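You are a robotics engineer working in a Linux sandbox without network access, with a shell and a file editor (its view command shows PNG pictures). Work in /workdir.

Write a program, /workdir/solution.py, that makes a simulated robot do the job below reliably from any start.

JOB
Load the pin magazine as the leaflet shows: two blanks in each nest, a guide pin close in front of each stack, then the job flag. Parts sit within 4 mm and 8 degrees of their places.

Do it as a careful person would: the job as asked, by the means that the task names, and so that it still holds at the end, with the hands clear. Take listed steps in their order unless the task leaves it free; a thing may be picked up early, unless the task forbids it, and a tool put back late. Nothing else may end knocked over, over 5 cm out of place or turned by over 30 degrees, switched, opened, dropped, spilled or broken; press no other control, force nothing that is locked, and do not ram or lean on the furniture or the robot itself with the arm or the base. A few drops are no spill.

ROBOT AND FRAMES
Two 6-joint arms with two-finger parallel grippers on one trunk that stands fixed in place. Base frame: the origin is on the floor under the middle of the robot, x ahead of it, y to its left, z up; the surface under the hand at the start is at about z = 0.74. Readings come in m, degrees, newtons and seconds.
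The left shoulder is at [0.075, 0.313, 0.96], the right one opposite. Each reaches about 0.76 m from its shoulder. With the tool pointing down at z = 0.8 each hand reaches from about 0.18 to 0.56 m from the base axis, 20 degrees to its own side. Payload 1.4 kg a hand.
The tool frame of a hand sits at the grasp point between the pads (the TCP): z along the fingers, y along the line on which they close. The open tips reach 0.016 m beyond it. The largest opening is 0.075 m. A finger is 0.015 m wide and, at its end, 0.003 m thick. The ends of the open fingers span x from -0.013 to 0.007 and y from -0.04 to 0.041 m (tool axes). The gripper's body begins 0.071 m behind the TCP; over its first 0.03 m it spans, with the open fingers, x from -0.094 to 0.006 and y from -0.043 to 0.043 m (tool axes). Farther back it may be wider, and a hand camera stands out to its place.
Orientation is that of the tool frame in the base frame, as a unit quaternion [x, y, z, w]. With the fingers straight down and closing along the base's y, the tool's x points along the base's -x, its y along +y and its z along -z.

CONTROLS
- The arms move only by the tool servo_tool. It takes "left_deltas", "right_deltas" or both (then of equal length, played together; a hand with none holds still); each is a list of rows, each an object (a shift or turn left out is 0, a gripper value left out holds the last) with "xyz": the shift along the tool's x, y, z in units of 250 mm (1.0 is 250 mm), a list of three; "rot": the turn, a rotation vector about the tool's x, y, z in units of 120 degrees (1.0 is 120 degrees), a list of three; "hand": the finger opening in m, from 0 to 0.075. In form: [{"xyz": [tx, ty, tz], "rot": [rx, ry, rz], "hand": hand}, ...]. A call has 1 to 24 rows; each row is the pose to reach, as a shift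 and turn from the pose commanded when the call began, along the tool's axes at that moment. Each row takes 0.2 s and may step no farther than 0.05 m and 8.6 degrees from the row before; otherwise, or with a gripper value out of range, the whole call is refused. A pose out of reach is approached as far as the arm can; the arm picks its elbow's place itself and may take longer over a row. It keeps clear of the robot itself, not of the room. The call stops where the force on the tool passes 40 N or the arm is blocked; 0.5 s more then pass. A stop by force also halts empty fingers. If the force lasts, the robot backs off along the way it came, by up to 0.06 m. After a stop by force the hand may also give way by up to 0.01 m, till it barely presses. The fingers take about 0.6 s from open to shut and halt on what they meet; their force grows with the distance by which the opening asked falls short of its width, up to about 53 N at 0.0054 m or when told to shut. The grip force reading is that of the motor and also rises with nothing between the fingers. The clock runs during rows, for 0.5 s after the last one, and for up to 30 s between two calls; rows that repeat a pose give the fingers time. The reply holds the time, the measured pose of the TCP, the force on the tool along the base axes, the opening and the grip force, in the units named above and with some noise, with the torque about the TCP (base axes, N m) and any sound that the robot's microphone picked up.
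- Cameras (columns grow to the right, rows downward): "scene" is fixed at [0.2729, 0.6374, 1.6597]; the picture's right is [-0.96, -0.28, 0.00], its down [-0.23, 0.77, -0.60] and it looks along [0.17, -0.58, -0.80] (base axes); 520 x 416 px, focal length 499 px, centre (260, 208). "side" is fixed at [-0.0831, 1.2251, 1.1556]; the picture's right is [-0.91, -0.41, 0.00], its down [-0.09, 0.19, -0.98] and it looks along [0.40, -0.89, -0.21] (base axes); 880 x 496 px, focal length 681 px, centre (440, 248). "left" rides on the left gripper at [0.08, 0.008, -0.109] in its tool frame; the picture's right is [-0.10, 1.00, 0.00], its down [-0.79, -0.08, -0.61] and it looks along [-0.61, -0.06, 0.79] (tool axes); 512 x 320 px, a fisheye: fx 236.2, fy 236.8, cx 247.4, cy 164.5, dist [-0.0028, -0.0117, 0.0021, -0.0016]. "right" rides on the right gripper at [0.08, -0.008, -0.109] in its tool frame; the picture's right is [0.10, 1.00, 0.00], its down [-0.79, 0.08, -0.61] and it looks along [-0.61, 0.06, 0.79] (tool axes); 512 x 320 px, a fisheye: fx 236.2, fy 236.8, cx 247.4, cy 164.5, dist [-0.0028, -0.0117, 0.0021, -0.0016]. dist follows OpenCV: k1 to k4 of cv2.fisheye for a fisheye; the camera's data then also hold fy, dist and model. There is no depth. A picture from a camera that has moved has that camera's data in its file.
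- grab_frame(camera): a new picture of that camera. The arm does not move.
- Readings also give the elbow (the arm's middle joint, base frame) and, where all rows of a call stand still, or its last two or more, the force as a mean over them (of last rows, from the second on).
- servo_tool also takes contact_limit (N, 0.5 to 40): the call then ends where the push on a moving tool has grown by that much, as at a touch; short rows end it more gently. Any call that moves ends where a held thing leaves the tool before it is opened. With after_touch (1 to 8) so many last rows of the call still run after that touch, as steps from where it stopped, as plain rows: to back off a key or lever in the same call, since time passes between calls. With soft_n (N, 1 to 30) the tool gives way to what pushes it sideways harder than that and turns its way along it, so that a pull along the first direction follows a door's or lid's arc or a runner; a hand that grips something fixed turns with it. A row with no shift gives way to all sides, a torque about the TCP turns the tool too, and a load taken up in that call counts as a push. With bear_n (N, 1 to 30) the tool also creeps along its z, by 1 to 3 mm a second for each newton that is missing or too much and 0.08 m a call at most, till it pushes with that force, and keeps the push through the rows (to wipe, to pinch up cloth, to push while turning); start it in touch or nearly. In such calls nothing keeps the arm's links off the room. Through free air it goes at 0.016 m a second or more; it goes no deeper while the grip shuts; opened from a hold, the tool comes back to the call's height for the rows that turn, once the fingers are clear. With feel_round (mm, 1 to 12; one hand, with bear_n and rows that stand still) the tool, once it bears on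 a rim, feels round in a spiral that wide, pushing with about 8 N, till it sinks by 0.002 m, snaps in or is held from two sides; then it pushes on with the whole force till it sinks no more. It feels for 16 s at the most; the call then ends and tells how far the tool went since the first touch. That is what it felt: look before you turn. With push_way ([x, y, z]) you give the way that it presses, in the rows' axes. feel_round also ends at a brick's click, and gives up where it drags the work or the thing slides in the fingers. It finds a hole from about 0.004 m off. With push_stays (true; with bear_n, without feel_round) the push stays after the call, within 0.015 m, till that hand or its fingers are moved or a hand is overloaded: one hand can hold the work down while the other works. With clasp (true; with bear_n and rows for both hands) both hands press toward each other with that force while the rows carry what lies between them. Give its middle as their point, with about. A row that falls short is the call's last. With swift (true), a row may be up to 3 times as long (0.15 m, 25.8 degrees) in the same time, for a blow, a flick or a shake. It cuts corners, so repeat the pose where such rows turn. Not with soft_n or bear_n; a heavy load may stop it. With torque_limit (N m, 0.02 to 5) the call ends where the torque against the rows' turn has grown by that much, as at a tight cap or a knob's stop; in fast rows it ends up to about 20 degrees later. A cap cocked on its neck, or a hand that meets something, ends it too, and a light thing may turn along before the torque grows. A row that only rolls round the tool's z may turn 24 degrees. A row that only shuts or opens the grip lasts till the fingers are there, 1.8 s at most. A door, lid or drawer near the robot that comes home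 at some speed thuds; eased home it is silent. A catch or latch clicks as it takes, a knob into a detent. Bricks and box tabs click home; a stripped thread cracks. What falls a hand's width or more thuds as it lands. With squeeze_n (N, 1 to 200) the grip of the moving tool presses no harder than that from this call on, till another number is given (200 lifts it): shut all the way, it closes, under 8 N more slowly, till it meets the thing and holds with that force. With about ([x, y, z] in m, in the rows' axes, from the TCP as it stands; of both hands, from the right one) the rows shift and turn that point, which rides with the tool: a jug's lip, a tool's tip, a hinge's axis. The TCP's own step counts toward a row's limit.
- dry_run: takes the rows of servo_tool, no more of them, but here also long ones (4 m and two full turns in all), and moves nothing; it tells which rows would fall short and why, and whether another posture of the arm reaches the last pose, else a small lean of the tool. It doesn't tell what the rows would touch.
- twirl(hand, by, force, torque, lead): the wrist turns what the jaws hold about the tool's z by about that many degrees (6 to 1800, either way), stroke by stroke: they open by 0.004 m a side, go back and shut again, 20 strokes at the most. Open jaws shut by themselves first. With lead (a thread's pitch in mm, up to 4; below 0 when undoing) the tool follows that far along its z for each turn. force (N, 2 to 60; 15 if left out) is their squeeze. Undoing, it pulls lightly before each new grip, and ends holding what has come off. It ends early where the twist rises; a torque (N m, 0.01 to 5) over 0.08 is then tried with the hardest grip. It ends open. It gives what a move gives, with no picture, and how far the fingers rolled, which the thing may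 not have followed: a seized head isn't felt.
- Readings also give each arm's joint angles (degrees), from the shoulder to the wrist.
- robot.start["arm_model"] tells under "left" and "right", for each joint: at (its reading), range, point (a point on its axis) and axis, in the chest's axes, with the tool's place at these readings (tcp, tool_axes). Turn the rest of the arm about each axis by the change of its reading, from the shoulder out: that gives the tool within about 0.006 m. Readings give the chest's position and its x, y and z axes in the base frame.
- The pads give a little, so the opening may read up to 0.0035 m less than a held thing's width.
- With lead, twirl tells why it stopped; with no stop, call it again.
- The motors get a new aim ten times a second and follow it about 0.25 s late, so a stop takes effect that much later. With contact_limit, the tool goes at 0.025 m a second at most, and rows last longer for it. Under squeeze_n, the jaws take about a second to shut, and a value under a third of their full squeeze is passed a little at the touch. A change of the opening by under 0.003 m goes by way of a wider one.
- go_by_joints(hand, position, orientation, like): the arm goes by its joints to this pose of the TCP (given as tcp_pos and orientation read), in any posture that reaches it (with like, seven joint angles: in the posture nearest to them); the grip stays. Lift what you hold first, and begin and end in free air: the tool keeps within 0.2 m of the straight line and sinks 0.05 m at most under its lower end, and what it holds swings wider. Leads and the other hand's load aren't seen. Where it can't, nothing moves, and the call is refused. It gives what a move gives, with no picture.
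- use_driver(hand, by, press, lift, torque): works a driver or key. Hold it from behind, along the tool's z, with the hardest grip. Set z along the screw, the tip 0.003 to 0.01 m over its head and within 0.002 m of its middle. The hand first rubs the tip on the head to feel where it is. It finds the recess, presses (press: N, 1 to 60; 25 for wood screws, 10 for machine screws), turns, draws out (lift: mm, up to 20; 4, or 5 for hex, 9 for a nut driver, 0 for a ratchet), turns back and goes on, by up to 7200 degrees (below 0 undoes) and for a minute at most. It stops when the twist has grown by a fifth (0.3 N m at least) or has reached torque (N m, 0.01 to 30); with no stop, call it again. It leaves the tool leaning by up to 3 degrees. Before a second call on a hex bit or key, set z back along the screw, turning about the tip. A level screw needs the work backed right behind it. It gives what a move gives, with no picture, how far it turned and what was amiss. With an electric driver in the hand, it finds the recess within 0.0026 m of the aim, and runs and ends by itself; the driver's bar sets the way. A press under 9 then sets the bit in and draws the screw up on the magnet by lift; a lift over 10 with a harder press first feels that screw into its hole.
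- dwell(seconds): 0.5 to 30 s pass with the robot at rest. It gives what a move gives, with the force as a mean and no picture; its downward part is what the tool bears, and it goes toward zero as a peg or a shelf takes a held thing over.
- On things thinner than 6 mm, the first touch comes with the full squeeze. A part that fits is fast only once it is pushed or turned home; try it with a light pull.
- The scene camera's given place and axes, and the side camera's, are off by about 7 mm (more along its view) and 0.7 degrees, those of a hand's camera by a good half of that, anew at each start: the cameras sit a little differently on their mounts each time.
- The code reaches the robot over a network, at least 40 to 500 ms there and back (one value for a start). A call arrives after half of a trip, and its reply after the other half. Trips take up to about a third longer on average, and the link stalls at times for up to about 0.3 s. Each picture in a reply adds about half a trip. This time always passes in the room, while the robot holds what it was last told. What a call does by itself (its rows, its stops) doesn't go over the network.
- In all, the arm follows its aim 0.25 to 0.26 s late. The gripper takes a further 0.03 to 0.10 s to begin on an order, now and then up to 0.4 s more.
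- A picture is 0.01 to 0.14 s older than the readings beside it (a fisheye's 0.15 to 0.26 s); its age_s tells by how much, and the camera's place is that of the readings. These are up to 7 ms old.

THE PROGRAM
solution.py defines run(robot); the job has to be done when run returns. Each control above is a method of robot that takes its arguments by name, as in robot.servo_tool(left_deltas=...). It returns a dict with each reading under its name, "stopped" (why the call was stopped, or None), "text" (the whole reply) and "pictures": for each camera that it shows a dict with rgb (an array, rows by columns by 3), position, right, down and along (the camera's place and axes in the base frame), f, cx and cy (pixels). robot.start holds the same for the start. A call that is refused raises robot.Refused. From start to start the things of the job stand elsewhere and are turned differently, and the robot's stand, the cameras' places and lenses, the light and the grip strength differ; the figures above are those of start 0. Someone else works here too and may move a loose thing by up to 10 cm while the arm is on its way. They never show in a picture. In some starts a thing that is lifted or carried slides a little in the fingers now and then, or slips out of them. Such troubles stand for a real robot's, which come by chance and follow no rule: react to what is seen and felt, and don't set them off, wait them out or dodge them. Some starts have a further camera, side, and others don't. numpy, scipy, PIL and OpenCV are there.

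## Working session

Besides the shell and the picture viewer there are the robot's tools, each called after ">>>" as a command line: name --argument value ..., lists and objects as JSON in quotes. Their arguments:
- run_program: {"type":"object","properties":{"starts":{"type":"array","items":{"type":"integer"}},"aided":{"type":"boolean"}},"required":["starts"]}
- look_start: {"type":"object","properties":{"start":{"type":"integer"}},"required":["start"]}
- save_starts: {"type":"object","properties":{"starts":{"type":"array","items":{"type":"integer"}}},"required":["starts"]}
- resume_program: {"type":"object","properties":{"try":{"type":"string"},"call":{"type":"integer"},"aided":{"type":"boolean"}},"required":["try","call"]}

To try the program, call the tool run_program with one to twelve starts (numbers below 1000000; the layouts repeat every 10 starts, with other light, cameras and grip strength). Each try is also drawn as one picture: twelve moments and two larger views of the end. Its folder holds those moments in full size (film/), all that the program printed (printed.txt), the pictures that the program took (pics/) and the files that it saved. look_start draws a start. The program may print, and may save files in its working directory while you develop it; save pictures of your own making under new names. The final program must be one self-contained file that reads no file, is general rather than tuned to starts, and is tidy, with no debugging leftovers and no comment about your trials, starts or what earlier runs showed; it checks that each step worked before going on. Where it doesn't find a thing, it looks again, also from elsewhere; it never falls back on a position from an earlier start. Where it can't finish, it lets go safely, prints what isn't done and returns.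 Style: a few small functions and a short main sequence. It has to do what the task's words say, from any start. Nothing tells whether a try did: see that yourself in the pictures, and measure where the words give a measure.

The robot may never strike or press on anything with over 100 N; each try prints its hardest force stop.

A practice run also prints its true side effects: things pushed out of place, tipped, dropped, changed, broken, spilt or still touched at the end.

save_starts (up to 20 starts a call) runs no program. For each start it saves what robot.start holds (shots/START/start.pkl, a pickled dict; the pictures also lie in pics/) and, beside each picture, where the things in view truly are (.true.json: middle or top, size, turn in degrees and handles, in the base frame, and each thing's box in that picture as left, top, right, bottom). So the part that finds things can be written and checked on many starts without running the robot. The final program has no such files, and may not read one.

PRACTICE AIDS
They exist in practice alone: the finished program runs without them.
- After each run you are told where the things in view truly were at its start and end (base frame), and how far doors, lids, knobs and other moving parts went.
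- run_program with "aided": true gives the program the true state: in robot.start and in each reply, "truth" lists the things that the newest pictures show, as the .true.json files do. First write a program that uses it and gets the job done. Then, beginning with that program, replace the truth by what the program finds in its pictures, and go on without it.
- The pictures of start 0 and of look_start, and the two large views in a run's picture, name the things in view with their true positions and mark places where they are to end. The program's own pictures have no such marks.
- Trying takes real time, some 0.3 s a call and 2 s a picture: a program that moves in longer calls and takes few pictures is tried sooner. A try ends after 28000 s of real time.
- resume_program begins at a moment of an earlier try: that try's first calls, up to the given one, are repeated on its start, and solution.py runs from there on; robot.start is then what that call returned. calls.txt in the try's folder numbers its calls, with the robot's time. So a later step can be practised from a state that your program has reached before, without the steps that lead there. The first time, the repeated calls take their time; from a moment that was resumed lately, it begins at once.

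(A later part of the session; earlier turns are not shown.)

```bash
cd /workdir && cat src/2_vision.py
```

```text
# ---------------------------------------------------------------- estimation

class Belief:
    """Mean and covariance of everything that is uncertain, in slots of six numbers."""

    def __init__(self):
        self.mean, self.cov = np.zeros(0), np.zeros((0, 0))
        self.random = np.random.default_rng(0)
        self.jitter = self.add(np.zeros(6))

    def add(self, sigma):
        slot = np.arange(6) + len(self.mean)
        self.mean, self.cov = np.pad(self.mean, (0, 6)), np.pad(self.cov, (0, 6))
        self.widen(slot, sigma)
        return slot

    def widen(self, slot, sigma):
        self.cov[slot, slot] += np.square(sigma)

    def forget(self, slot, sigma, keep=0.0):
        self.mean[slot] *= keep
        self.cov[slot] *= keep
        self.cov[:, slot] *= keep
        self.widen(slot, sigma * np.sqrt(1 - keep ** 2))

    def error(self, slot):
        return frame(*self.mean[slot].reshape(2, 3))

    def slope(self, pose_now, slots):
        """How the pose that pose_now() gives moves, in its own axes, with each number."""
        back, poses, slots = inv(pose_now()), [], slots[self.cov[slots, slots] > 0]
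        for i in slots:
            self.mean[i] += 1e-5
            poses.append(pose_now())
            self.mean[i] -= 1e-5
        slope = np.zeros((6, len(self.mean)))
        slope[:, slots] = twist_of(back @ np.array(poses)).T / 1e-5
        return slope


class Body:
    """A thing that rides on a parent: another thing, an arm or nothing. Its error is in the parent's axes;
    in a hand it turns about the pads, and z runs along the thing."""

    def __init__(self, belief, shape, parent=None, home=np.eye(4), sigma=np.zeros(6)):
        self.belief, self.shape, self.slot = belief, shape, belief.add(sigma)
        self.parent, self.home, self.misses = parent, home, 0

    def put(self, parent, home, sigma):
        self.parent, self.home, self.misses = parent, home, 0
        self.belief.forget(self.slot, sigma)

    def lose(self):
        """Count it as missing, but remember where it last was."""
        if isinstance(self.parent, Arm):
            self.parent.load = 0
        self.put(None, self.pose, 0)

    @property
    def local(self):
        if isinstance(self.parent, Arm):
            pivot = frame(PAD, np.arctan2(self.home[0, 2], self.home[2, 2]) * Y)
            return pivot @ self.belief.error(self.slot) @ inv(pivot) @ self.home
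        local = self.belief.error(self.slot) @ self.home
        local[:3, 3] = place_of(self.home) + self.belief.mean[self.slot[:3]]
        return local

    @property
    def pose(self):
        return self.parent.pose @ self.local if self.parent else self.local

    @property
    def slots(self):
        return np.r_[self.slot, self.parent.slots] if self.parent else self.slot


def camera_pose(picture):
    axes = np.column_stack([picture["right"], picture["down"], picture["along"]])
    return frame(picture["position"], turn_of(axes))


class View:
    """A picture with the camera (a Body) that took it."""

    def __init__(self, picture, camera, opening=None):
        self.camera, self.opening = camera, opening
        self.focal = np.array([picture["f"], picture.get("fy", picture["f"])])
        self.centre = np.array([picture["cx"], picture["cy"]])
        self.fisheye = np.r_[picture["dist"][::-1], 1] if picture.get("model") == "fisheye" else None
        self.image = cv2.GaussianBlur(np.float32(picture["rgb"]), (0, 0), 0.7)
        self.blurs = {}
        rows, columns = np.indices(self.image.shape[:2])
        blind = np.pad(np.zeros_like(rows[4:-4, 4:-4], bool), 4, constant_values=True)
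        if self.fisheye is not None:
            blind |= np.hypot(columns - self.centre[0], rows - self.centre[1]) > 1.04 * self.focal[0]
        self.in_frame = np.float32(~blind)
        self.beside_hand = self.in_frame if opening is None else self.in_frame * ~self.hand_mask()

    def hand_mask(self):
        mask = np.zeros(self.image.shape[:2], np.uint8)
        for points in (finger_points(self.opening, 1), finger_points(self.opening, -1), palm_points(self.opening)):
            for piece in (points[points[:, 2] > -0.021], points[points[:, 2] < -0.019]):
                if len(piece):
                    pixels = self.project(apply(inv(self.camera.local), piece))
                    cv2.fillConvexPoly(mask, cv2.convexHull(np.int32(pixels)), 1)
        return cv2.dilate(mask, np.ones((7, 7))) > 0

    def project(self, points):
        """Pixels of points that are given in the camera's axes."""
        if self.fisheye is None:
            return points[..., :2] / np.maximum(points[..., 2:], MM) * self.focal + self.centre
        angle = np.minimum(np.arctan2(norm(points[..., :2], axis=-1, keepdims=True), points[..., 2:]), 1.6)
        return unit(points[..., :2]) * angle * np.polyval(self.fisheye, angle ** 2) * self.focal + self.centre

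    def pixels(self, points):
        return self.project(apply(inv(self.camera.pose), points))

    def blurred(self, sigma):
        if sigma not in self.blurs:
            self.blurs[sigma] = cv2.GaussianBlur(self.image, (0, 0), sigma)
        return self.blurs[sigma]


def sample(image, pixels, how=cv2.INTER_LINEAR):
    grid = np.float32(pixels.reshape(-1, *pixels.shape[-2:]))
    found = cv2.remap(image, grid, None, how, borderMode=cv2.BORDER_REPLICATE)
    return found.reshape(pixels.shape[:-1] + image.shape[2:])


def contrast(outside, inside, polarity):
    change = outside - inside
    light, hue = change.mean(-1), 1.5 * (change[..., 0] - change[..., 2])
    return np.where(polarity == 0, np.hypot(light, hue), polarity * light)


def edge_geometry(view, pose, outline):
    """Pixels and outward normals of an outline, and how far each moves outward with the pose."""
    points = outline[:, :3]
    pixels = view.project(apply(pose, points))
    flow = np.stack([view.project(apply(pose, points + 1e-5 * axis)) - pixels for axis in np.eye(3)], -1) / 1e-5
    tangent, outward = (np.einsum("nij,nj->ni", flow, outline[:, i:i + 3]) for i in (3, 6))
    normals = unit(tangent[:, ::-1] * [-1, 1])
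    normals *= np.where((normals * outward).sum(1) < 0, -1, 1)[:, None]
    along = np.einsum("ni,nij->nj", normals, flow)
    return pixels, normals, np.column_stack([along, np.cross(points, along)])


def nearest_edges(view, pixels, normals, polarity, reach):
    """Distance to the likeliest edge along each normal, and its strength from 0 to 1."""
    steps = np.arange(-reach - 1, reach + 1.1, 0.5)
    colours = sample(view.image, pixels[:, None] + normals[:, None] * steps[:, None], cv2.INTER_CUBIC)
    slope = contrast(colours[:, 2:], colours[:, :-2], polarity[:, None]) / (colours.mean((1, 2))[:, None] + 20)
    before, here, after, steps = slope[:, :-2], slope[:, 1:-1], slope[:, 2:], steps[2:-2]
    peaks = np.where((here >= before) & (here > after) & (here > 0.02), here, 0)
    best = np.arange(len(pixels)), (np.sqrt(peaks) * np.exp(-(steps / reach) ** 2)).argmax(1)
    between = 0.25 * (before - after)[best] / np.minimum((before - 2 * here + after)[best], -1e-6)
    strength = np.clip((peaks[best] - 0.02) / 0.04, 0, 1)
    return np.where(strength > 0, steps[best[1]] + between, 0), strength


def rough_match(view, pose, outline, cov, random):
    """The small move of the pose, drawn from cov, that best lays the outline on the picture."""
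    outline = outline[::1 + len(outline) // 120]
    _, normals, slope = edge_geometry(view, pose, outline)
    doubt = np.sqrt(np.einsum("ni,ij,nj->n", slope, cov, slope).mean())
    root, middle, scatter = np.linalg.cholesky(cov), np.zeros(6), 2.5 * np.eye(6)
    for turn, gap in enumerate(np.geomspace(np.clip(doubt / 2, 1.5, 6), 1.5, 9 if doubt > 4 else 4)):
        draws = random.multivariate_normal(middle, scatter, 300 if turn or doubt < 4 else 2500)
        moves = draws @ root.T
        pixels = view.project(apply(pose @ frame(moves[:, :3], moves[:, 3:]), outline[:, :3]))
        outside, inside = (sample(view.blurred(round(gap) / 2), pixels + way * gap * normals) for way in (1, -1))
        edge = np.tanh(5 * contrast(outside, inside, outline[:, 9]) / ((outside + inside).mean(-1) + 40))
        score = (edge * sample(view.in_frame, pixels)).sum(1) - 0.3 * (draws ** 2).sum(1)
        best = draws[np.argsort(-score)[:25]]
        middle, scatter = best.mean(0), 1.3 * np.cov(best.T) + 1e-3 * np.eye(6)
    return root @ middle


def pin_rise(view, pin):
    """How much higher than believed the smooth shank of a pin ends at its top; 0 if that does not show."""
    solid, eye = PIN.solids[0], place_of(inv(pin.pose) @ view.camera.pose)
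    rises = np.arange(-30, 20, 0.5) * MM
    across = solid.half[0] * heading(bearing(eye) + np.linspace(-0.6, 0.6, 7))
    points = across + np.outer(solid.height - solid.chamfer[1] + rises, UP)[:, None]
    shades = np.log(sample(view.image, view.pixels(apply(pin.pose, points))).mean(-1) + 20)
    change = abs(shades[2:] - shades[:-2]).mean(1)
    DBG.cands.append(change)  #D
    ends = np.flatnonzero((change[:-1] > 0.06) & (change[:-1] > change[1:]))
    return rises[ends[0] + 1] if len(ends) else 0.0


def match(view, body, outline_now, least, off=np.inf):
    """The share of an outline that fits the picture; from the least share on, it corrects the belief."""
    belief = body.belief

    def seen_pose():
        return inv(view.camera.pose) @ body.pose @ belief.error(belief.jitter)

    outline = outline_now()
    if len(outline) < 10:
        return 0.0
    belief.forget(belief.jitter, spread(norm(place_of(seen_pose())) + 0.05, 0.05))
    prior, slots = belief.mean.copy(), np.r_[view.camera.slots, body.slots, belief.jitter]
    slope = belief.slope(seen_pose, slots)
    cov = slope @ belief.cov @ slope.T
    ray = unit(place_of(inv(seen_pose())))
    across = np.pad(np.eye(3) - np.outer(ray, ray), (0, 3))
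    move = rough_match(view, seen_pose(), outline, inv(inv(cov) + across / off ** 2), belief.random)
    belief.mean += belief.cov @ slope.T @ np.linalg.solve(cov, move)
    for reach in (5, 4, 3, 2.5, 2, 2):
        if reach in (5, 3):
            outline, slope = outline_now(), belief.slope(seen_pose, slots)
            cross = belief.cov @ slope.T
            cov = np.pad(slope @ cross, (0, 1)) + np.diag([0] * 6 + [0.2 ** 2])  # the last: blur's bias
        if len(outline) < 10:
            belief.mean = prior
            return 0.0
        pixels, normals, rows = edge_geometry(view, seen_pose(), outline)
        gaps, strength = nearest_edges(view, pixels, normals, outline[:, 9], reach)
        wanted, misses = gaps + rows @ slope @ (belief.mean - prior), gaps
        rows = np.column_stack([rows, np.ones(len(rows))])
        for _ in range(3):
            weighted = rows.T * strength / (1 + (misses / (0.35 * reach)) ** 2) ** 2
            gain = np.linalg.solve(np.eye(7) + weighted @ rows @ cov, weighted)
            misses = wanted - rows @ cov @ gain @ wanted
        belief.mean = prior + cross @ (gain @ wanted)[:6]
    share = np.mean((strength > 0.25) & (abs(misses) < 1))
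    surprise = np.sqrt((gain @ wanted) @ cov @ (gain @ wanted))
    DBG.match(view, body, pixels, normals, gaps, strength, misses, share, surprise, least)  #D
    share *= surprise < 8
    if share < least:
        belief.mean = prior
        return share
    belief.cov -= cross @ (gain @ rows)[:6, :6] @ cross.T
    belief.cov = (belief.cov + belief.cov.T) / 2
    return share


# ---------------------------------------------------------------- finding things on the table

CELL = 3 * MM
PLAN = np.stack(np.meshgrid(np.arange(0.2, 0.95, CELL), np.arange(-0.75, 0.75, CELL), TABLE, indexing="ij"),
                -1)[:, :, 0]
IN_REACH = np.hypot(PLAN[..., 0] - 0.06, abs(PLAN[..., 1]) - 0.3) < 0.79


def ramp(value, start, end):
    return np.clip((value - start) / (end - start), 0, 1)


def colour_maps(view):
    """How much each pixel looks like each material, judged against the table's colour."""
    pixels = view.pixels(PLAN[25:170:4, 80:-80:4])
    colours = sample(view.image, pixels)[sample(view.beside_hand, pixels) > 0.5]
    brown = colours[colours[:, 0] > 1.12 * colours[:, 2]]
    table = np.median(brown, 0) if len(brown) else view.image.mean((0, 1))
    red, green, blue = np.moveaxis(np.log((view.image + 8) / (table + 8)), 2, 0)
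    cool = blue - red
    grey = ramp(cool, 0.08, 0.2) * ramp(cool, 0.8, 0.65)
    return {"metal": np.maximum(grey * ramp(red, -0.6, -0.35), ramp(blue, 0.35, 0.5) * ramp(red, 0, 0.1)),
            "black": np.maximum(grey * ramp(red, -0.1, -0.35), ramp(red, -0.7, -1) * ramp(cool, 0.8, 0.65)),
            "blue": ramp(cool, 0.6, 0.8),
            "yellow": ramp(green - blue, 0.2, 0.45),
            "table": ramp(abs(cool), 0.2, 0.08) * ramp(red, -0.9, -0.6)}


def stencil(solid, yaw, margin):
    """The solid's footprint, grown by margin, on cells of the plan."""
    count = int((norm(solid.half) + 0.02) / CELL)
    steps = np.arange(-count, count + 1) * CELL
    points = apply(frame(turn=-yaw * UP), lattice(steps, steps, [0.5]))
    inside = solid_distance(solid._replace(height=1.0), points) < margin
    return np.float32(inside.reshape(len(steps), -1))


def candidates(view, ground, wanted, table, solid, count):
    """Scores and poses on the ground, best first, where the solid's footprint has the wanted colour."""
    floors = [view.pixels(ground + z * UP) for z in (0.15 * solid.height, solid.height)]
    low, top = (sample(wanted * view.beside_hand, pixels) for pixels in floors)
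    filled = 0.35 * low + 0.65 * top if solid.is_round else np.minimum(low, top)
    free = np.maximum(*(sample((0.4 * table + 0.6 * (1 - wanted)) * view.beside_hand, pixels) for pixels in floors))
    yaws = [0] if solid.is_round else np.arange(0, 180, 3) * DEG
    scores = []
    for yaw in yaws:
        inside, ring = stencil(solid, yaw, 0), stencil(solid, yaw, 12 * MM) - stencil(solid, yaw, 3 * MM)
        scores.append(cv2.filter2D(filled, -1, inside / inside.sum()) * cv2.filter2D(free, -1, ring / ring.sum()))
    steep = unit(place_of(view.camera.pose) - ground)[..., 2] > 0.22
    score, yaw, found = np.max(scores, 0) * steep * IN_REACH, np.take(yaws, np.argmax(scores, 0)), []
    while len(found) < count and score.max() > 0.3:
        best = np.unravel_index(score.argmax(), score.shape)
        found.append((score[best], frame(ground[best], yaw[best] * UP)))
        score[norm(PLAN - PLAN[best], axis=2) < max(2 * solid.half.min(), 0.035)] = 0
    return found


def resting(body):
    """Where on its parent a body is to be sought: a hole keeps it in place."""
    return body.home if in_hole(body) and body.shape is PIN else body.local


def looseness(thing, pose):
    """How far a body, or a part at a seat, may be from a pose on its parent."""
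    if isinstance(thing.parent, Arm):
        return spread((1, 0.4, 1), (0.5, 1, 0.5)) if thing.shape is PIN else spread((2, 0.4, 6), (0.5, 5, 0.5))
    if in_hole(thing):
        return spread((0.4, 0.4, 0), (1.2, 1.2, 4 * (thing.shape is FLAG)))
    if is_lying(pose):
        return spread((5, 5, 0), (0, 0, 5))
    return spread((4, 4, 0), (0, 0, 2 * (not thing.shape.solids[-1].is_round)))


class Scene:
    """The things on the table, and what the cameras tell about them."""

    def __init__(self, robot):
        self.robot, self.belief = robot, Belief()
        self.cameras = {name: Body(self.belief, None, None, camera_pose(picture), spread(7, 0.6))
                        for name, picture in sorted(robot.start["pictures"].items()) if name in ("scene", "side")}
        self.table, self.magazine, self.rack = (Body(self.belief, shape) for shape in (None, MAGAZINE, RACK))
        self.things = [self.magazine, self.rack] + [Body(self.belief, shape) for shape in 4 * [LARGE, SMALL]]
        for shape, place in zip(4 * [PIN] + [FLAG], RACK_HOLES):
            self.things.append(Body(self.belief, shape, self.rack, frame(place), spread((0.4, 0.4, 0), 0.5)))
        self.seats = seats_of(self.magazine)

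    @property
    def missing(self):
        return [body for body in self.things if not body.parent]

    @property
    def bodies(self):
        missing = self.missing
        return [body for body in self.things if body.parent and body.parent not in missing]

    def fixed_view(self, name):
        return View(self.robot.grab_frame(camera=name)["pictures"][name], self.cameras[name])

    def outline(self, view, body):
        """The edges of a body that the view should show, and their share of all its edges."""
        pose, eye = body.pose, place_of(view.camera.pose)
        own_eye = apply(inv(pose), eye[None])[0]
        step = np.clip(3 * norm(own_eye) / view.focal[0], 1.5 * MM, 5 * MM)
        pieces = [(solid, rod_outline(solid, own_eye, step) if solid.is_round
                   else box_outline(solid, own_eye, 1.5 * step, int(body.shape is MAGAZINE)))
                  for solid in body.shape.solids]
        if len(body.shape.holes):
            pieces.append((body.shape.solids[0], holes_outline(body.shape.holes, step)))
        rows = np.vstack([piece for _, piece in pieces])
        owners = np.concatenate([np.full(len(piece), id(solid)) for solid, piece in pieces])
        points = apply(pose, rows[:, :3])
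        pixels = view.pixels(points)
        seen = sample(view.beside_hand, pixels) > 0.5
        if view.opening is not None:
            in_tool = apply(inv(view.camera.parent.pose), points)
            between = (abs(in_tool[:, 1]) < view.opening / 2 + 3 * MM) & (norm(in_tool, axis=1) < 0.045)
            seen |= between & (sample(view.in_frame, pixels) > 0.5)
        for other in self.bodies:
            local = apply(inv(other.pose), np.vstack([eye, points]))
            for solid in other.shape.solids:
                seen &= ~solid_hides(solid, local[0], local[1:]) | ((owners == id(solid)) & (other is body))
        return rows[seen], seen.mean()

    def sight(self, view, body, least=0.6, off=np.inf):
        """Find a body near where it is believed to be; gives the share of its outline that fits."""
        return match(view, body, lambda: self.outline(view, body)[0], least, off)

    def adopt(self, view, body, guesses, least):
        """Move a body to the best fitting of some (parent, pose) guesses, if any fits."""
        belief, shares = self.belief, []
        for parent, pose in guesses:
            before = belief.mean.copy(), belief.cov.copy(), body.parent, body.home, body.misses
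            doubt = 1 + min(body.misses, 1) if body.parent else 2 if parent is self.table else 1
            body.parent = parent
            body.put(parent, pose, doubt * looseness(body, pose))
            edges, in_view = self.outline(view, body)
            shows = in_view > 0.4 and len(edges) >= 18
            shares.append(self.sight(view, body, least, np.inf if before[2] else 3.5 * MM) if shows else 0)
            if shares[-1] == max(shares):
                best = belief.mean, belief.cov, body.parent, body.home, body.misses
            belief.mean, belief.cov, body.parent, body.home, body.misses = before
        if max(shares, default=0) >= least:
            belief.mean, belief.cov, body.parent, body.home, body.misses = best
        return max(shares, default=0) >= least

    def track(self, view, body, loose, plain=0.5):
        """Sight a body, also a little aside if it is loose; None if too little of it would show.
        It counts as a miss if a plain share of it should show and does not."""
        if body.shape is PIN and body.parent is view.camera.parent and abs(rise := pin_rise(view, body)) > 1.5 * MM:
            DBG.line.append(f"RISE{rise * 1e3:.1f}")  #D
            body.home = body.home @ frame(rise * UP)
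            self.belief.widen(body.slot, spread(UP, 0))
        edges, in_view = self.outline(view, body)
        if len(edges) < 14:
            return None
        share = self.sight(view, body, 0.8 if loose else 0.6)
        found = share >= 0.6
        if loose and share < 0.8:
            found = (self.adopt(view, body, [(body.parent, resting(body))], max(share + 0.15, 0.7))
                     or found and self.sight(view, body) >= 0.6)
        body.misses = 0 if found else body.misses + (in_view > plain and share < 0.45)
        return bool(found)

    def spots(self, view, material, solid, count):
        """Where a solid of some material may rest, on the table or on a plate, that is no known thing."""
        maps, ground = colour_maps(view), PLAN.copy()
        known = np.zeros(view.image.shape[:2], np.uint8)
        for body in self.bodies:
            for piece in body.shape.solids:
                if piece.half.min() > 0.04:
                    on_plate = solid_distance(piece, apply(inv(body.pose), PLAN + 0.01 * UP)) < 0
                    ground[on_plate, 2] += piece.foot[2] + piece.height
                else:
                    pixels = view.pixels(apply(body.pose, solid_points(piece)))
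                    cv2.fillConvexPoly(known, cv2.convexHull(np.int32(pixels.round())), 1)
        return candidates(view, ground, maps[material] * (1 - known), maps["table"], solid, count)

    def find_magazine(self, view):
        """Its nests look alike, so it is also tried a nest farther either way."""
        ways = [frame(along * (NESTS[1] - NESTS[0]) * MM * X, half * np.pi * UP)
                for along, half in product((-1, 0, 1), (0, 1))]
        spots = self.spots(view, MAGAZINE.material, MAGAZINE.solids[0], 2)
        self.adopt(view, self.magazine, [(self.table, pose @ way) for (_, pose), way in product(spots, ways)], 0.72)

    def find_rack(self, view):
        """Its ends are told apart by the flag, or else by the way it stood before."""
        yellow = cv2.GaussianBlur(colour_maps(view)["yellow"], (0, 0), 2)
        head = RACK_HOLES[-1] + lattice((-10, 0, 10), [0], (42, 52, 67)) * MM

        def likelihood(pose):
            return sample(yellow, view.pixels(apply(pose, head))).mean() + 0.02 * pose[:2, 0] @ self.rack.home[:2, 0]

        guesses = [(self.table, max(pose, pose @ frame(turn=np.pi * UP), key=likelihood))
                   for _, pose in self.spots(view, RACK.material, RACK.solids[0], 2)]
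        self.adopt(view, self.rack, guesses, 0.72)

    def guesses(self, view, shape):
        """Ranked groups of guesses for a missing part: it may stand somewhere, sit in a seat or lie."""
        close = view.opening is not None
        if close or is_blank(shape):
            for score, pose in self.spots(view, shape.material, shape.solids[0], 14 if is_blank(shape) else 2):
                yield score + 2 * is_blank(shape), shape, [(self.table, pose)]
        for seat in self.seats + self.hole_seats(shape) if close else []:
            if seat.shape is shape and self.is_free(seat):
                yield 1, shape, [(seat.parent, seat.pose)]
        if close or not is_blank(shape):
            lying, solid = laid_down(shape)
            turns = frame(turn=np.outer(np.arange(0, 181, 30 if is_blank(shape) else 180) * DEG, UP))
            for score, pose in self.spots(view, shape.material, solid, 2):
                yield score, shape, [(self.table, pose @ turn @ lying) for turn in turns]

    def survey(self, view):
        """Look in a view for the things that are missing."""
        if not self.magazine.parent:
            self.find_magazine(view)
        if not self.rack.parent:
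            self.find_rack(view)
        shapes = {body.shape.name: body.shape for body in self.missing if body.shape.tip_heights}
        groups = [group for shape in shapes.values() for group in self.guesses(view, shape)]
        for rank, shape, guesses in sorted(groups, key=lambda group: -group[0]):
            wanted = [body for body in self.missing if body.shape is shape]
            if wanted and self.is_free(Seat("", shape, *guesses[0])):
                if self.adopt(view, wanted[0], guesses, 0.75):
                    DBG("FOUND", shape.name, round(float(rank), 2), DBG.true(self, wanted[0]))  #D

    def hole_seats(self, shape):
        """All ways for a pin or the flag to stand in a hole."""
        holes = [(self.rack, place) for place in RACK_HOLES]
        holes += [(self.magazine, level(hole) + HOLE_FLOOR * MM * UP) for hole in MAGAZINE.holes]
        quarters = range(0 if is_blank(shape) else 4 if shape is FLAG else 1)
        return [Seat("a free hole", shape, parent, frame(place, quarter * np.pi / 2 * UP))
                for (parent, place), quarter in product(holes, quarters)]

    def is_free(self, seat, skip=(), room=-2 * MM):
        """Whether the seat is known, with some room round the middle of a part that would sit there."""
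        solid = seat.shape.solids[0]
        middle = apply(seat.parent.pose @ seat.pose, (0.5 if is_blank(seat.shape) else 0.8) * solid.height * UP[None])
        skip = [*skip, self.rack] + [body for body in self.bodies if isinstance(body.parent, Arm)]
        least = min(solid.half[0], solid.height / 2) + room
        return seat.parent not in self.missing and self.distance(middle, skip)[0] > least

    def occupant(self, seat):
        """The part that stands at or near a seat, and how far it is off as a share of what is allowed."""
        for body in self.bodies if seat.parent.parent else []:
            off = inv(seat.parent.pose @ seat.pose) @ body.pose
            near = norm(place_of(off)) < 0.02 and not is_lying(off)
            if body.shape is seat.shape and near and not isinstance(body.parent, Arm):
                turn = abs(wrapped(2 * bearing(off[:3, 0]))) / 2 * (body.shape is FLAG)
                return body, max(norm(place_of(off) / (4, 4, 16)) / MM, turn / (8 * DEG))
        return None, np.inf

    def distance(self, points, skip=(), enough=0.02):
        """From each point to the nearest thing or the robot's beam, up to a distance that is enough."""
        nearest = np.minimum(solid_distance(BEAM, points), enough)
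        for body in self.bodies:
            if body not in skip:
                local = apply(inv(body.pose), points)
                for solid in body.shape.solids:
                    near = np.flatnonzero(abs(local[:, 0] - solid.foot[0]) < solid.half[0] + enough)
                    near = near[abs(local[near, 1] - solid.foot[1]) < solid.half[1] + enough]
                    nearest[near] = np.minimum(nearest[near], solid_distance(solid, local[near]))
        return nearest

    def clearance(self, poses, points, skip=()):
        """For each pose, the room between points that ride on it and the things or the table."""
        cloud = apply(poses, points)
        room = np.minimum(cloud[..., 2] - TABLE, 0.02)
        low = (cloud[..., 2] < TABLE + 0.125) | (cloud[..., 0] < 0.21)
        room[low] = np.minimum(room[low], self.distance(cloud[low], skip))
        return room.min(-1)
```

```bash
cd /workdir && cat src/3_arm.py src/4_plan.py
```

```text
# ---------------------------------------------------------------- arms

JOINTS = [0, 1, 3, 4, 5, 6]
FRICTION = np.array([0.25, 0.78, 0.42, 0.4, 0.34, 0.4]) * DEG
STIFFNESS = np.array([80, 80, 80, 10, 10, 10])  # N m / rad
OWN_LOAD = 0.5  # N of the hand's weight that the motors don't make up for
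SLACK = np.array([0.1, 0.15, 0.15, 0.25, 0.25, 0.25]) * DEG
BACKLASH, STEP_NOISE, STAND_TILT = 0.13 * DEG, 0.08 * DEG, -0.9 * DEG
JOINT_CHOICES = np.array(list(product((0, 1), repeat=6)))
EMPTY = 5 * MM
SAFE_HEIGHT, SAFE_RADIUS = TABLE + 0.125, 0.57


def pose_gap(goal, pose):
    """Shift and turn from a pose to the goal, along the base axes."""
    turn = goal[..., :3, :3] @ np.swapaxes(pose[..., :3, :3], -1, -2)
    return np.concatenate([place_of(goal) - place_of(pose), turn_of(turn)], -1)


def steps_between(start, end, stride):
    """Evenly spaced poses after start and up to end, none more than one servo row apart."""
    shift, turn = twist_of(inv(start) @ end).reshape(2, 3)
    count = 1 + int(max(norm(shift) / stride, norm(turn) / (8 * DEG)))
    shares = np.arange(1, count + 1)[:, None] / count
    return start @ frame(shares * shift, shares * turn)


class Linkage:
    """The kinematics of one arm."""

    def __init__(self, start, side):
        model = {key: np.array(value, float) for key, value in start["arm_model"][side].items()}
        chest = frame(start["chest position"], turn_of(np.array(start["chest axes"]).T))
        self.tool = chest @ frame(model["tcp"], turn_of(model["tool_axes"].T))
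        self.points, self.axes = apply(chest, model["point"][JOINTS]), unit(model["axis"][JOINTS]) @ chest[:3, :3].T
        self.zero, self.base = model["at"][JOINTS] * DEG, level(self.points[0])
        self.low = (model["range"][JOINTS, 0] + [5, 5, 27, 4, 5, 5]) * DEG  # a straighter elbow is unsteady
        self.high = (model["range"][JOINTS, 1] - [5, 5, 15, 4, 5, 5]) * DEG
        self.screws = np.zeros((6, 4, 4))
        self.screws[:, :3, :3] = np.cross(np.eye(3), self.axes[:, None])
        self.screws[:, :3, 3] = np.cross(self.points, self.axes)

    def links(self, angles):
        turn = (angles - self.zero)[..., None, None]
        links = np.eye(4) + np.sin(turn) * self.screws + (1 - np.cos(turn)) * (self.screws @ self.screws)
        for i in range(1, 6):
            links[..., i, :, :] = links[..., i - 1, :, :] @ links[..., i, :, :]
        return links

    def forward(self, angles):
        return self.links(angles)[..., 5, :, :] @ self.tool

    def jacobian(self, angles):
        links = self.links(angles)
        axes = (links[..., :3, :3] @ self.axes[..., None])[..., 0]
        levers = place_of(links[..., 5:, :, :] @ self.tool) - apply(links, self.points[:, None])[..., 0, :]
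        return np.swapaxes(np.concatenate([np.cross(axes, levers), axes], -1), -1, -2)

    def facing(self, goals):
        """A relaxed posture turned toward each goal."""
        swing = wrapped(bearing(place_of(goals) - self.base) - bearing(self.points[3] - self.base))
        relaxed = np.r_[self.zero[0], np.array([30, 90, 45, 90, 0]) * DEG]
        return relaxed + np.multiply.outer(swing * self.axes[0, 2], np.eye(6)[0])

    def inverse(self, goals, angles, error):
        """Readings that bring the tool nearest to the goals, place before turn, if the joints are off by error."""
        for lever in np.r_[np.geomspace(0.3, 0.05, 10), [0.05] * 4]:
            weights = np.repeat([1, lever], 3)[:, None]
            gap = weights * pose_gap(goals, self.forward(angles + error))[..., None]
            slopes = np.swapaxes(weights * self.jacobian(angles + error), -1, -2)
            damping = (1e-6 + 0.2 * (gap ** 2).sum(-2, keepdims=True)) * np.eye(6)
            for _ in range(2):
                step = np.linalg.solve(slopes @ np.swapaxes(slopes, -1, -2) + damping, slopes @ gap)[..., 0]
                slopes = slopes * np.where(step > 0, angles < self.high, angles > self.low)[..., None]
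            angles = np.clip(angles + step, self.low, self.high)
        return angles


class Arm:
    """One arm with its camera. Its pose is where the tool is believed to be, not where it is read."""

    shape = None

    def __init__(self, scene, side):
        self.scene, self.side, self.robot, self.belief = scene, side, scene.robot, scene.belief
        self.linkage = Linkage(self.robot.start, side)
        self.stand = Body(self.belief, None, None, frame(self.linkage.points[0], STAND_TILT * Y),
                          spread((8, 3, 2.5), (0.2, 0.4, 0)))
        self.offset = self.belief.add(np.array([0.7, 0.9, 0.7, 2.2, 2.3, 2.7]) * DEG)
        self.sag = self.belief.add(np.array([0, 1, 0.8, 1, 1.5, 0]) * DEG)
        self.slack = self.belief.add(SLACK)
        self.slots = np.r_[self.stand.slot, self.offset, self.sag, self.slack]
        self.angles, self.lash, self.droop, self.load = self.linkage.zero, 0.0, np.zeros(6), 0.0
        self.read(self.robot.start)
        self.aim, self.was_stopped = self.linkage.forward(self.angles), False
        mount = inv(self.aim) @ camera_pose(self.robot.start["pictures"][side])
        self.camera = Body(self.belief, None, self, mount, spread((3, 3, 6), 0.4))

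    def read(self, reply):
        angles = np.array(reply[f"{self.side}_joint angles"])[JOINTS] * DEG
        slopes = self.linkage.jacobian(angles)[:3]
        gap = reply[f"{self.side}_tcp_pos"] - place_of(self.linkage.forward(angles))
        angles += slopes.T @ np.linalg.solve(slopes @ slopes.T + 0.003 * np.eye(3), gap)
        change = angles - self.angles
        self.belief.forget(self.slack, SLACK, np.exp(-0.01 - norm(change) / (25 * DEG)))
        self.lash = np.clip(self.lash - change[0], -BACKLASH, BACKLASH)
        self.angles, self.levers, self.opening = angles, slopes[2], reply[f"{self.side}_opening"]
        self.force = np.array(reply[f"{self.side}_ft_force"])  #D

    @property
    def error(self):
        mean = self.belief.mean
        return mean[self.offset] + mean[self.sag] * self.levers + mean[self.slack] + self.lash * np.eye(6)[0]

    @property
    def pose(self):
        return self.poses_at(self.angles)

    @property
    def held(self):
        return next((body for body in self.scene.bodies if body.parent is self), None)

    @property
    def drift(self):
        return self.stand.pose @ frame(-self.linkage.points[0])

    def poses_at(self, angles):
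        return self.drift @ self.linkage.forward(angles + self.error)

    def solve(self, goals, near=None):
        near = self.linkage.facing(goals) if near is None else near
        return self.linkage.inverse(inv(self.drift) @ goals, near, self.error)

    def view(self):
        return View(self.robot.grab_frame(camera=self.side)["pictures"][self.side], self.camera, self.opening)

    def send(self, aims, **hand):
        for first in range(0, len(aims), 24):
            chunk = np.array(aims[first:first + 24])
            rows = [{"xyz": (step[:3] / 0.25).tolist(), "rot": (step[3:] / (120 * DEG)).tolist(), **hand}
                    for step in twist_of(inv(self.aim) @ chunk)]
            reply = self.robot.servo_tool(**{f"{self.side}_deltas": rows})
            self.read(reply)
            self.aim = chunk[-1]
            if reply["stopped"] or "out of reach" in reply["text"]:
                self.aim, self.was_stopped = self.linkage.forward(self.angles), True
                raise Setback(f"the {self.side} arm stopped: {reply['stopped'] or 'out of reach'}")
            if self.held and self.opening < EMPTY:
                raise Setback(f"the {self.held.shape.name} is no longer between the fingers")

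    def renew_aim(self):
        """After a stop the commanded pose is known only roughly, so command one outright."""
        self.was_stopped = False
        self.read(self.robot.go_by_joints(
            hand=self.side, position=place_of(self.aim).tolist(), like=np.insert(self.angles / DEG, 2, 0).tolist(),
            orientation=Rotation.from_matrix(self.aim[:3, :3]).as_quat().tolist()))

    def grip(self, opening):
        self.send([self.aim] * 3, hand=float(np.clip(opening, 0, WIDEST)))

    def follow(self, path, free=True):
        """Pass through rows of joint readings, leading each joint by its friction and droop."""
        ways = np.tanh(np.diff(np.vstack([self.angles, path]), axis=0) / (0.05 * DEG))
        aims = [self.aim]
        lift = (OWN_LOAD + self.load) * self.linkage.jacobian(path)[:, 2] / STIFFNESS
        led = np.maximum(path + lift + self.droop + FRICTION * ways, self.linkage.low - 2.2 * DEG)
        for aim in self.linkage.forward(led):
            aims += list(steps_between(aims[-1], aim, 0.048))
        self.send(aims[1:] + aims[-1:] * 2)
        DBG.moves.append((self.side, DBG.n, free, path[-1], self.droop + lift[-1], ways[-1], self.angles, bool(self.held)))  #D
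        if free:
            self.droop = np.clip(self.droop + 0.45 * (path[-1] - self.angles), -1.5 * DEG, 1.5 * DEG)

    def line(self, goal, stride=0.02, free=True):
        path = [self.angles]
        for pose in steps_between(self.pose, goal, stride):
            path.append(self.solve(pose, path[-1]))
        self.follow(np.array(path[1:]), free)

    def settle(self, goal, tolerance, point=PAD, tries=8):
        """Creep until a point of the tool is where the goal has it, moving as few joints as will do."""
        weights = np.array([1, 1, 0.6, 0.04, 0.04, 0.02])
        for _ in range(tries):
            gap = weights * pose_gap(goal @ frame(point), self.pose @ frame(point))
            DBG.line.append(f"({norm(gap) * 1e3:.1f})")  #D
            if norm(gap[:3]) < tolerance and norm(gap[3:]) < max(tolerance, MM):
                return True
            slopes = self.linkage.jacobian(self.angles + self.error)
            slopes[:3] += np.cross(slopes[3:].T, self.pose[:3, :3] @ point).T
            choices = weights[:, None] * slopes * JOINT_CHOICES[1:, None]
            steps = np.linalg.pinv(choices) @ gap
            left = gap - np.einsum("nij,nj->ni", choices, steps)
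            cost = (left ** 2).sum(1) + STEP_NOISE ** 2 * (choices ** 2).sum((1, 2)) + 1e-4 * (steps ** 2).sum(1)
            self.follow(np.clip(self.angles + steps[cost.argmin()], self.linkage.low, self.linkage.high)[None])
        return False

    def raised(self, poses):
        """The poses lifted till the hand and its load are above all things."""
        points = hand_points(self.opening)
        if self.held:
            points = np.vstack([points, apply(self.held.local, shape_points(self.held.shape))])
        return shifted(poses, np.maximum(SAFE_HEIGHT - apply(poses, points)[..., 2:].min(-2), 0) * UP)

    def cross_to(self, goal):
        """Rise, and swing to a pose straight above the goal with the hand drawn in."""
        above = self.raised(self.pose)
        if above[2, 3] > self.pose[2, 3] + 5 * MM:
            self.line(above)
        if self.was_stopped:
            self.renew_aim()
        end = self.solve(self.raised(goal), self.solve(goal))
        path = np.linspace(self.angles, end, 3 + int(abs(end - self.angles).max() / (5 * DEG)))
        poses = self.raised(self.poses_at(path))
        out = level(place_of(poses)) - self.linkage.base
        swung = np.minimum(abs(bearing(out) - bearing(out[0])), abs(bearing(out) - bearing(out[-1])))
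        inward = np.clip(norm(out, axis=1) - SAFE_RADIUS, 0, swung)
        self.follow(self.solve(shifted(poses, -inward[:, None] * unit(out)), path)[1:])

    def park(self):
        out = np.sign(self.linkage.base[1]) * 80 * DEG
        goal = shifted(hand_turn(out, 15 * DEG), self.linkage.base + 0.27 * heading(out) + 0.98 * UP)
        if norm(place_of(goal) - place_of(self.pose)) > 0.06:
            self.cross_to(goal)

    def face(self, point, distance, pitch, swing=0.0):
        """Bring the camera to look at a point from above the things."""
        turn = hand_turn(bearing(point - self.linkage.base) + swing, pitch)
        sighted = place_of(self.camera.local) + distance * unit(np.array([-0.35, 0, 0.94]))
        self.cross_to(shifted(turn, point - turn[:3, :3] @ sighted))

    def lay_down(self, spot):
        """Lower what is held onto the table as it sits in the fingers, and let go."""
        part, turn = self.held, hand_turn(bearing(spot - self.linkage.base), 25 * DEG)
        points = apply(turn, np.vstack([TIP_CORNERS, apply(part.local, shape_points(part.shape))]))
        goal = shifted(turn, spot - points[points[:, 2].argmin()])
        self.cross_to(goal)
        self.line(goal, 0.01, free=False)
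        part.lose()
        self.grip(WIDEST)

    def sight_fingers(self, view):
        return match(view, self, lambda: fingers_outline(self.opening), 0.6)


# ---------------------------------------------------------------- choosing grips

# Start and end are the part's poses on its parent and on the seat's; grip is the tool's pose on the part.
Move = namedtuple("Move", "cost arm part grip start seat end slides", defaults=(False,))

PITCHES = np.array([0, 12, 24, 35, 45, 52, 56, 59, 61, 63, 90, 115, 135]) * DEG
SPINS = frame(turn=np.outer(np.arange(0, 360, 10) * DEG, UP))
PICK_GAP, RELEASE_GAP = 20 * MM, 9 * MM
RELAY_COST = 4


def width_of(shape, grip):
    solid = shape.solids[-1]
    return 2 * (solid.half[0] if solid.is_round else solid.half @ abs(grip[:2, 1]).round())


def jaw_points(shape, grip, gap):
    """Points on the hand as it opens by the gap round a part."""
    width = width_of(shape, grip)
    return np.vstack([hand_points(width + gap), finger_points(width, 1), finger_points(width, -1)])


def grips_of(shape, lying=False, pinches=(0,)):
    """Costs and poses of the tool on a part. The fingertips reach a little past its axis; in a pinch they
    stay back by a share of its radius."""
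    costs, grips = [], []
    for quarter, pitch, (shallow, height), pinch in product(
            range(4 if shape is FLAG else 1), PITCHES[lying | (PITCHES < 1.2)], enumerate(shape.tip_heights), pinches):
        turn = hand_turn(0, pitch)
        corners = apply(turn, TIP_CORNERS)
        past = (3.5 if lying and not is_blank(shape) else 6) * MM - pinch * shape.solids[0].half[0]
        grip = shifted(turn, (past - corners[:, 0].max(), 0, height * MM - corners[:, 2].min()))
        costs.append(0.7 * shallow + min(3 * (pitch - 32 * DEG) ** 2, 1) + 8 * pinch)
        grips.append(frame(turn=quarter * np.pi / 2 * UP) @ grip)
    return np.array(costs), np.array(grips)


def likenesses(shape, pose):
    """Costs and poses that all describe a part as the given pose does."""
    poses = pose[None] if shape is FLAG else pose @ SPINS
    if is_lying(pose) and shape is not FLAG:
        poses = np.vstack([poses, poses @ frame(shape.solids[0].height * UP, np.pi * X)])
    return 20 * poses[:, 2, 1] ** 2 * (shape is not FLAG), poses


def ends_of(seat):
    """Costs and poses in which a part may be let go at a seat."""
    costs, poses = likenesses(seat.shape, seat.pose)
    if seat.shape is FLAG:
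        return np.array([0, 3.0 * RELAY_COST]), seat.pose @ SPINS[::len(SPINS) // 2]
    if in_hole(seat):
        return costs, shifted(poses, 6 * MM * UP)
    if not is_blank(seat.shape) or seat.parent.shape is not MAGAZINE:
        return costs, poses
    rim, ways = seat.shape.solids[0].half[0] * X, [(0, 0, 0), (2, 0, 7), (5, 7, 7), (7, 13, 0)]
    poses = [shifted(poses @ frame(-rim, -lean * DEG * Y) @ frame(rim), -short * MM * Y) for _, short, lean in ways]
    return np.repeat([way[0] for way in ways], len(costs)), np.vstack(poses)


def reach_cost(arm, tools):
    """How near each pose brings the arm to its joint limits; infinite if out of reach."""
    costs = np.full(tools.shape[:-2], np.inf)
    near = norm(level(place_of(tools) - 0.16 * tools[..., :3, 2]) - arm.linkage.base, axis=-1) < 0.62
    near &= tools[..., 2, 2] < -0.3
    if near.any():
        angles = arm.solve(tools[near])
        miss = norm(pose_gap(tools[near], arm.poses_at(angles)) / spread(1, 1), axis=-1)
        margin = np.minimum(angles - arm.linkage.low, arm.linkage.high - angles)
        strain = (ramp(margin, 15 * DEG, 0) ** 2).sum(-1) + 0.1 * angles[:, 5] ** 2
        costs[near] = np.where(miss < 1, strain, np.inf)
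    return costs


def room_cost(clearance):
    return np.where(clearance > MM, 6 * MM / np.clip(clearance, MM, 12 * MM) - 0.5, np.inf)


def best_holds(arm, shape, grips, parent, choices, gap, skip, shifts=np.zeros((1, 3))):
    """For each grip, the cost and the pose of the part that suits the arm best among the choices."""
    tools = shifted((parent.pose @ choices[1] @ grips[:, None])[:, :, None], shifts)
    costs = choices[0] + reach_cost(arm, tools).max(2)
    for grip, row, row_tools in zip(grips, costs, tools):
        points, best = jaw_points(shape, grip, gap), np.inf
        for batch in np.array_split(np.argsort(row), 1 + len(row) // 12):
            batch = batch[row[batch] < best]
            if len(batch):
                row[batch] += room_cost(arm.scene.clearance(row_tools[batch], points, skip).min(1))
                best = min(best, row[batch].min())
    return costs.min(1), choices[1][costs.argmin(1)]


def free_spots(scene, arms, count):
    """Places on the table with room round them, within reach of both arms."""
    spots = lattice(np.arange(0.3, 0.58, 0.025), np.arange(-0.35, 0.36, 0.025), [TABLE])
    room = scene.distance(spots + 0.01 * UP, enough=0.11)
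    reach = np.max([norm(level(spots) - arm.linkage.base, axis=1) for arm in arms], 0)
    score, found = np.where(room > 0.055, 3 * room - reach, -np.inf), []
    while len(found) < count and score.max() > -np.inf:
        found.append(spots[score.argmax()])
        score[norm(spots - found[-1], axis=1) < 0.08] = -np.inf
    return found


def side_seats(scene, arms, part):
    """Free places where a part can be set down to be gripped anew."""
    shape, spots = part.shape, free_spots(scene, arms, 6)
    poses = [frame(spot) for spot in spots if is_blank(shape)]
    if is_lying(part.pose):
        poses += [frame(spot, yaw * DEG * UP) @ laid_down(shape)[0]
                  for spot, yaw in product(spots[:4], range(0, 360 if shape is FLAG else 180, 45))]
    return ([Seat("a free spot", shape, scene.table, pose) for pose in poses]
            + [seat for seat in scene.hole_seats(shape) if scene.is_free(seat, [part], 4 * MM)])


def stack_of(scene, part):
    """The part, with the blank that it stands on or that stands on it."""
    return [body for body in scene.bodies if body is part
            or body.shape is part.shape and norm(level(place_of(body.pose - part.pose))) < 3 * MM]


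def slides(scene, arms, part, seat):
    """Moves that shift a standing blank a short way; for that a pinch at its near side will do."""
    costs, grips = grips_of(part.shape, pinches=(0, 0.25, 0.5, 0.7, 0.85))
    shift = level(place_of(seat.parent.pose @ seat.pose - part.pose))
    for arm in arms:
        holds = best_holds(arm, part.shape, grips, part.parent, likenesses(part.shape, part.local), RELEASE_GAP,
                           stack_of(scene, part), np.outer([0, 1], shift))
        for cost, grip, start in zip(costs + holds[0], grips, holds[1]):
            end = inv(seat.parent.pose) @ shifted(part.parent.pose @ start, shift)
            yield Move(cost, arm, part, grip, start, seat, end, True)


def pulls(scene, arms, part):
    """Slides that bring a far blank nearer to an arm."""
    place = place_of(part.pose)
    way = min((arm.linkage.base - level(place) for arm in arms), key=norm)
    for spot in place + 0.05 * heading(bearing(way) + np.array([0, -30, 30, -55, 55]) * DEG):
        passed = np.linspace(place, spot, 4)[1:] + 0.01 * UP
        if scene.distance(passed, [part], 0.05).min() > part.shape.solids[0].half[0] + 8 * MM:
            moves = slides(scene, arms, part, Seat("a nearer spot", part.shape, scene.table, frame(spot)))
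            return [move._replace(cost=move.cost + 10 * RELAY_COST) for move in moves]
    return []


def carries(scene, arms, parts, seat):
    """Rounds of moves for like parts: to the seat if there is one, to a side seat, and nearer to an arm."""
    shape, lying, held = parts[0].shape, is_lying(parts[0].pose), parts[0].parent in arms
    costs, grips = grips_of(shape, lying)
    if held:
        costs, grips = np.r_[0, costs], np.vstack([inv(parts[0].local)[None], grips])
        picks = {(parts[0].parent, parts[0]): (np.r_[0, np.inf + costs[1:]], [None] * len(grips))}
    else:
        picks = {(arm, part): best_holds(arm, shape, grips, part.parent, likenesses(shape, resting(part)),
                                         PICK_GAP, [part]) for arm, part in product(arms, parts)}

    def ends(goal, gap):
        skip = parts if len(parts) == 1 else []
        return {arm: best_holds(arm, shape, grips, goal.parent, ends_of(goal), gap, skip) for arm in arms}

    def moves(goal, goal_ends, extra):
        return [Move(cost, arm, part, grip, start, goal, end) for (arm, part), (pick, starts) in picks.items()
                for cost, grip, start, end in zip(costs + pick + goal_ends[arm][0] + extra, grips, starts,
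                                                  goal_ends[arm][1])]

    final = ends(seat, RELEASE_GAP) if seat else dict.fromkeys(arms, (0, None))
    yield moves(seat, final, 0) if seat else []
    found = []
    for side_seat in side_seats(scene, arms, parts[0]):
        between = ends(side_seat, PICK_GAP)
        # From a lying seat it is enough that the part can be stood up.
        enough = np.where(is_lying(side_seat.pose) & (grips[:, 2, 2] < -0.3), 3 * RELAY_COST, np.inf)
        onward = min((costs + between[arm][0] + np.minimum(final[arm][0], enough)).min() for arm in arms)
        found += moves(side_seat, between, RELAY_COST + onward)
    yield [move for move in found if scene.is_free(move.seat, [move.part])]
    if is_blank(shape) and not lying:
        near = [part for (_, part), (pick, _) in picks.items() if pick.min() < 1]
        yield [move for part in parts if part not in near for move in pulls(scene, arms, part)]


def cheapest(rounds, random, variety):
    """The best move from rounds of ever more roundabout ones; variety keeps a failed move from being repeated."""
    best = None
    for moves in rounds:
        moves = [move._replace(cost=move.cost + variety * random.random()) for move in moves if move.cost < np.inf]
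        best = min(moves + [best] * bool(best), key=lambda move: move.cost, default=None)
        if best and best.cost < RELAY_COST + 1:
            break
    return best
```

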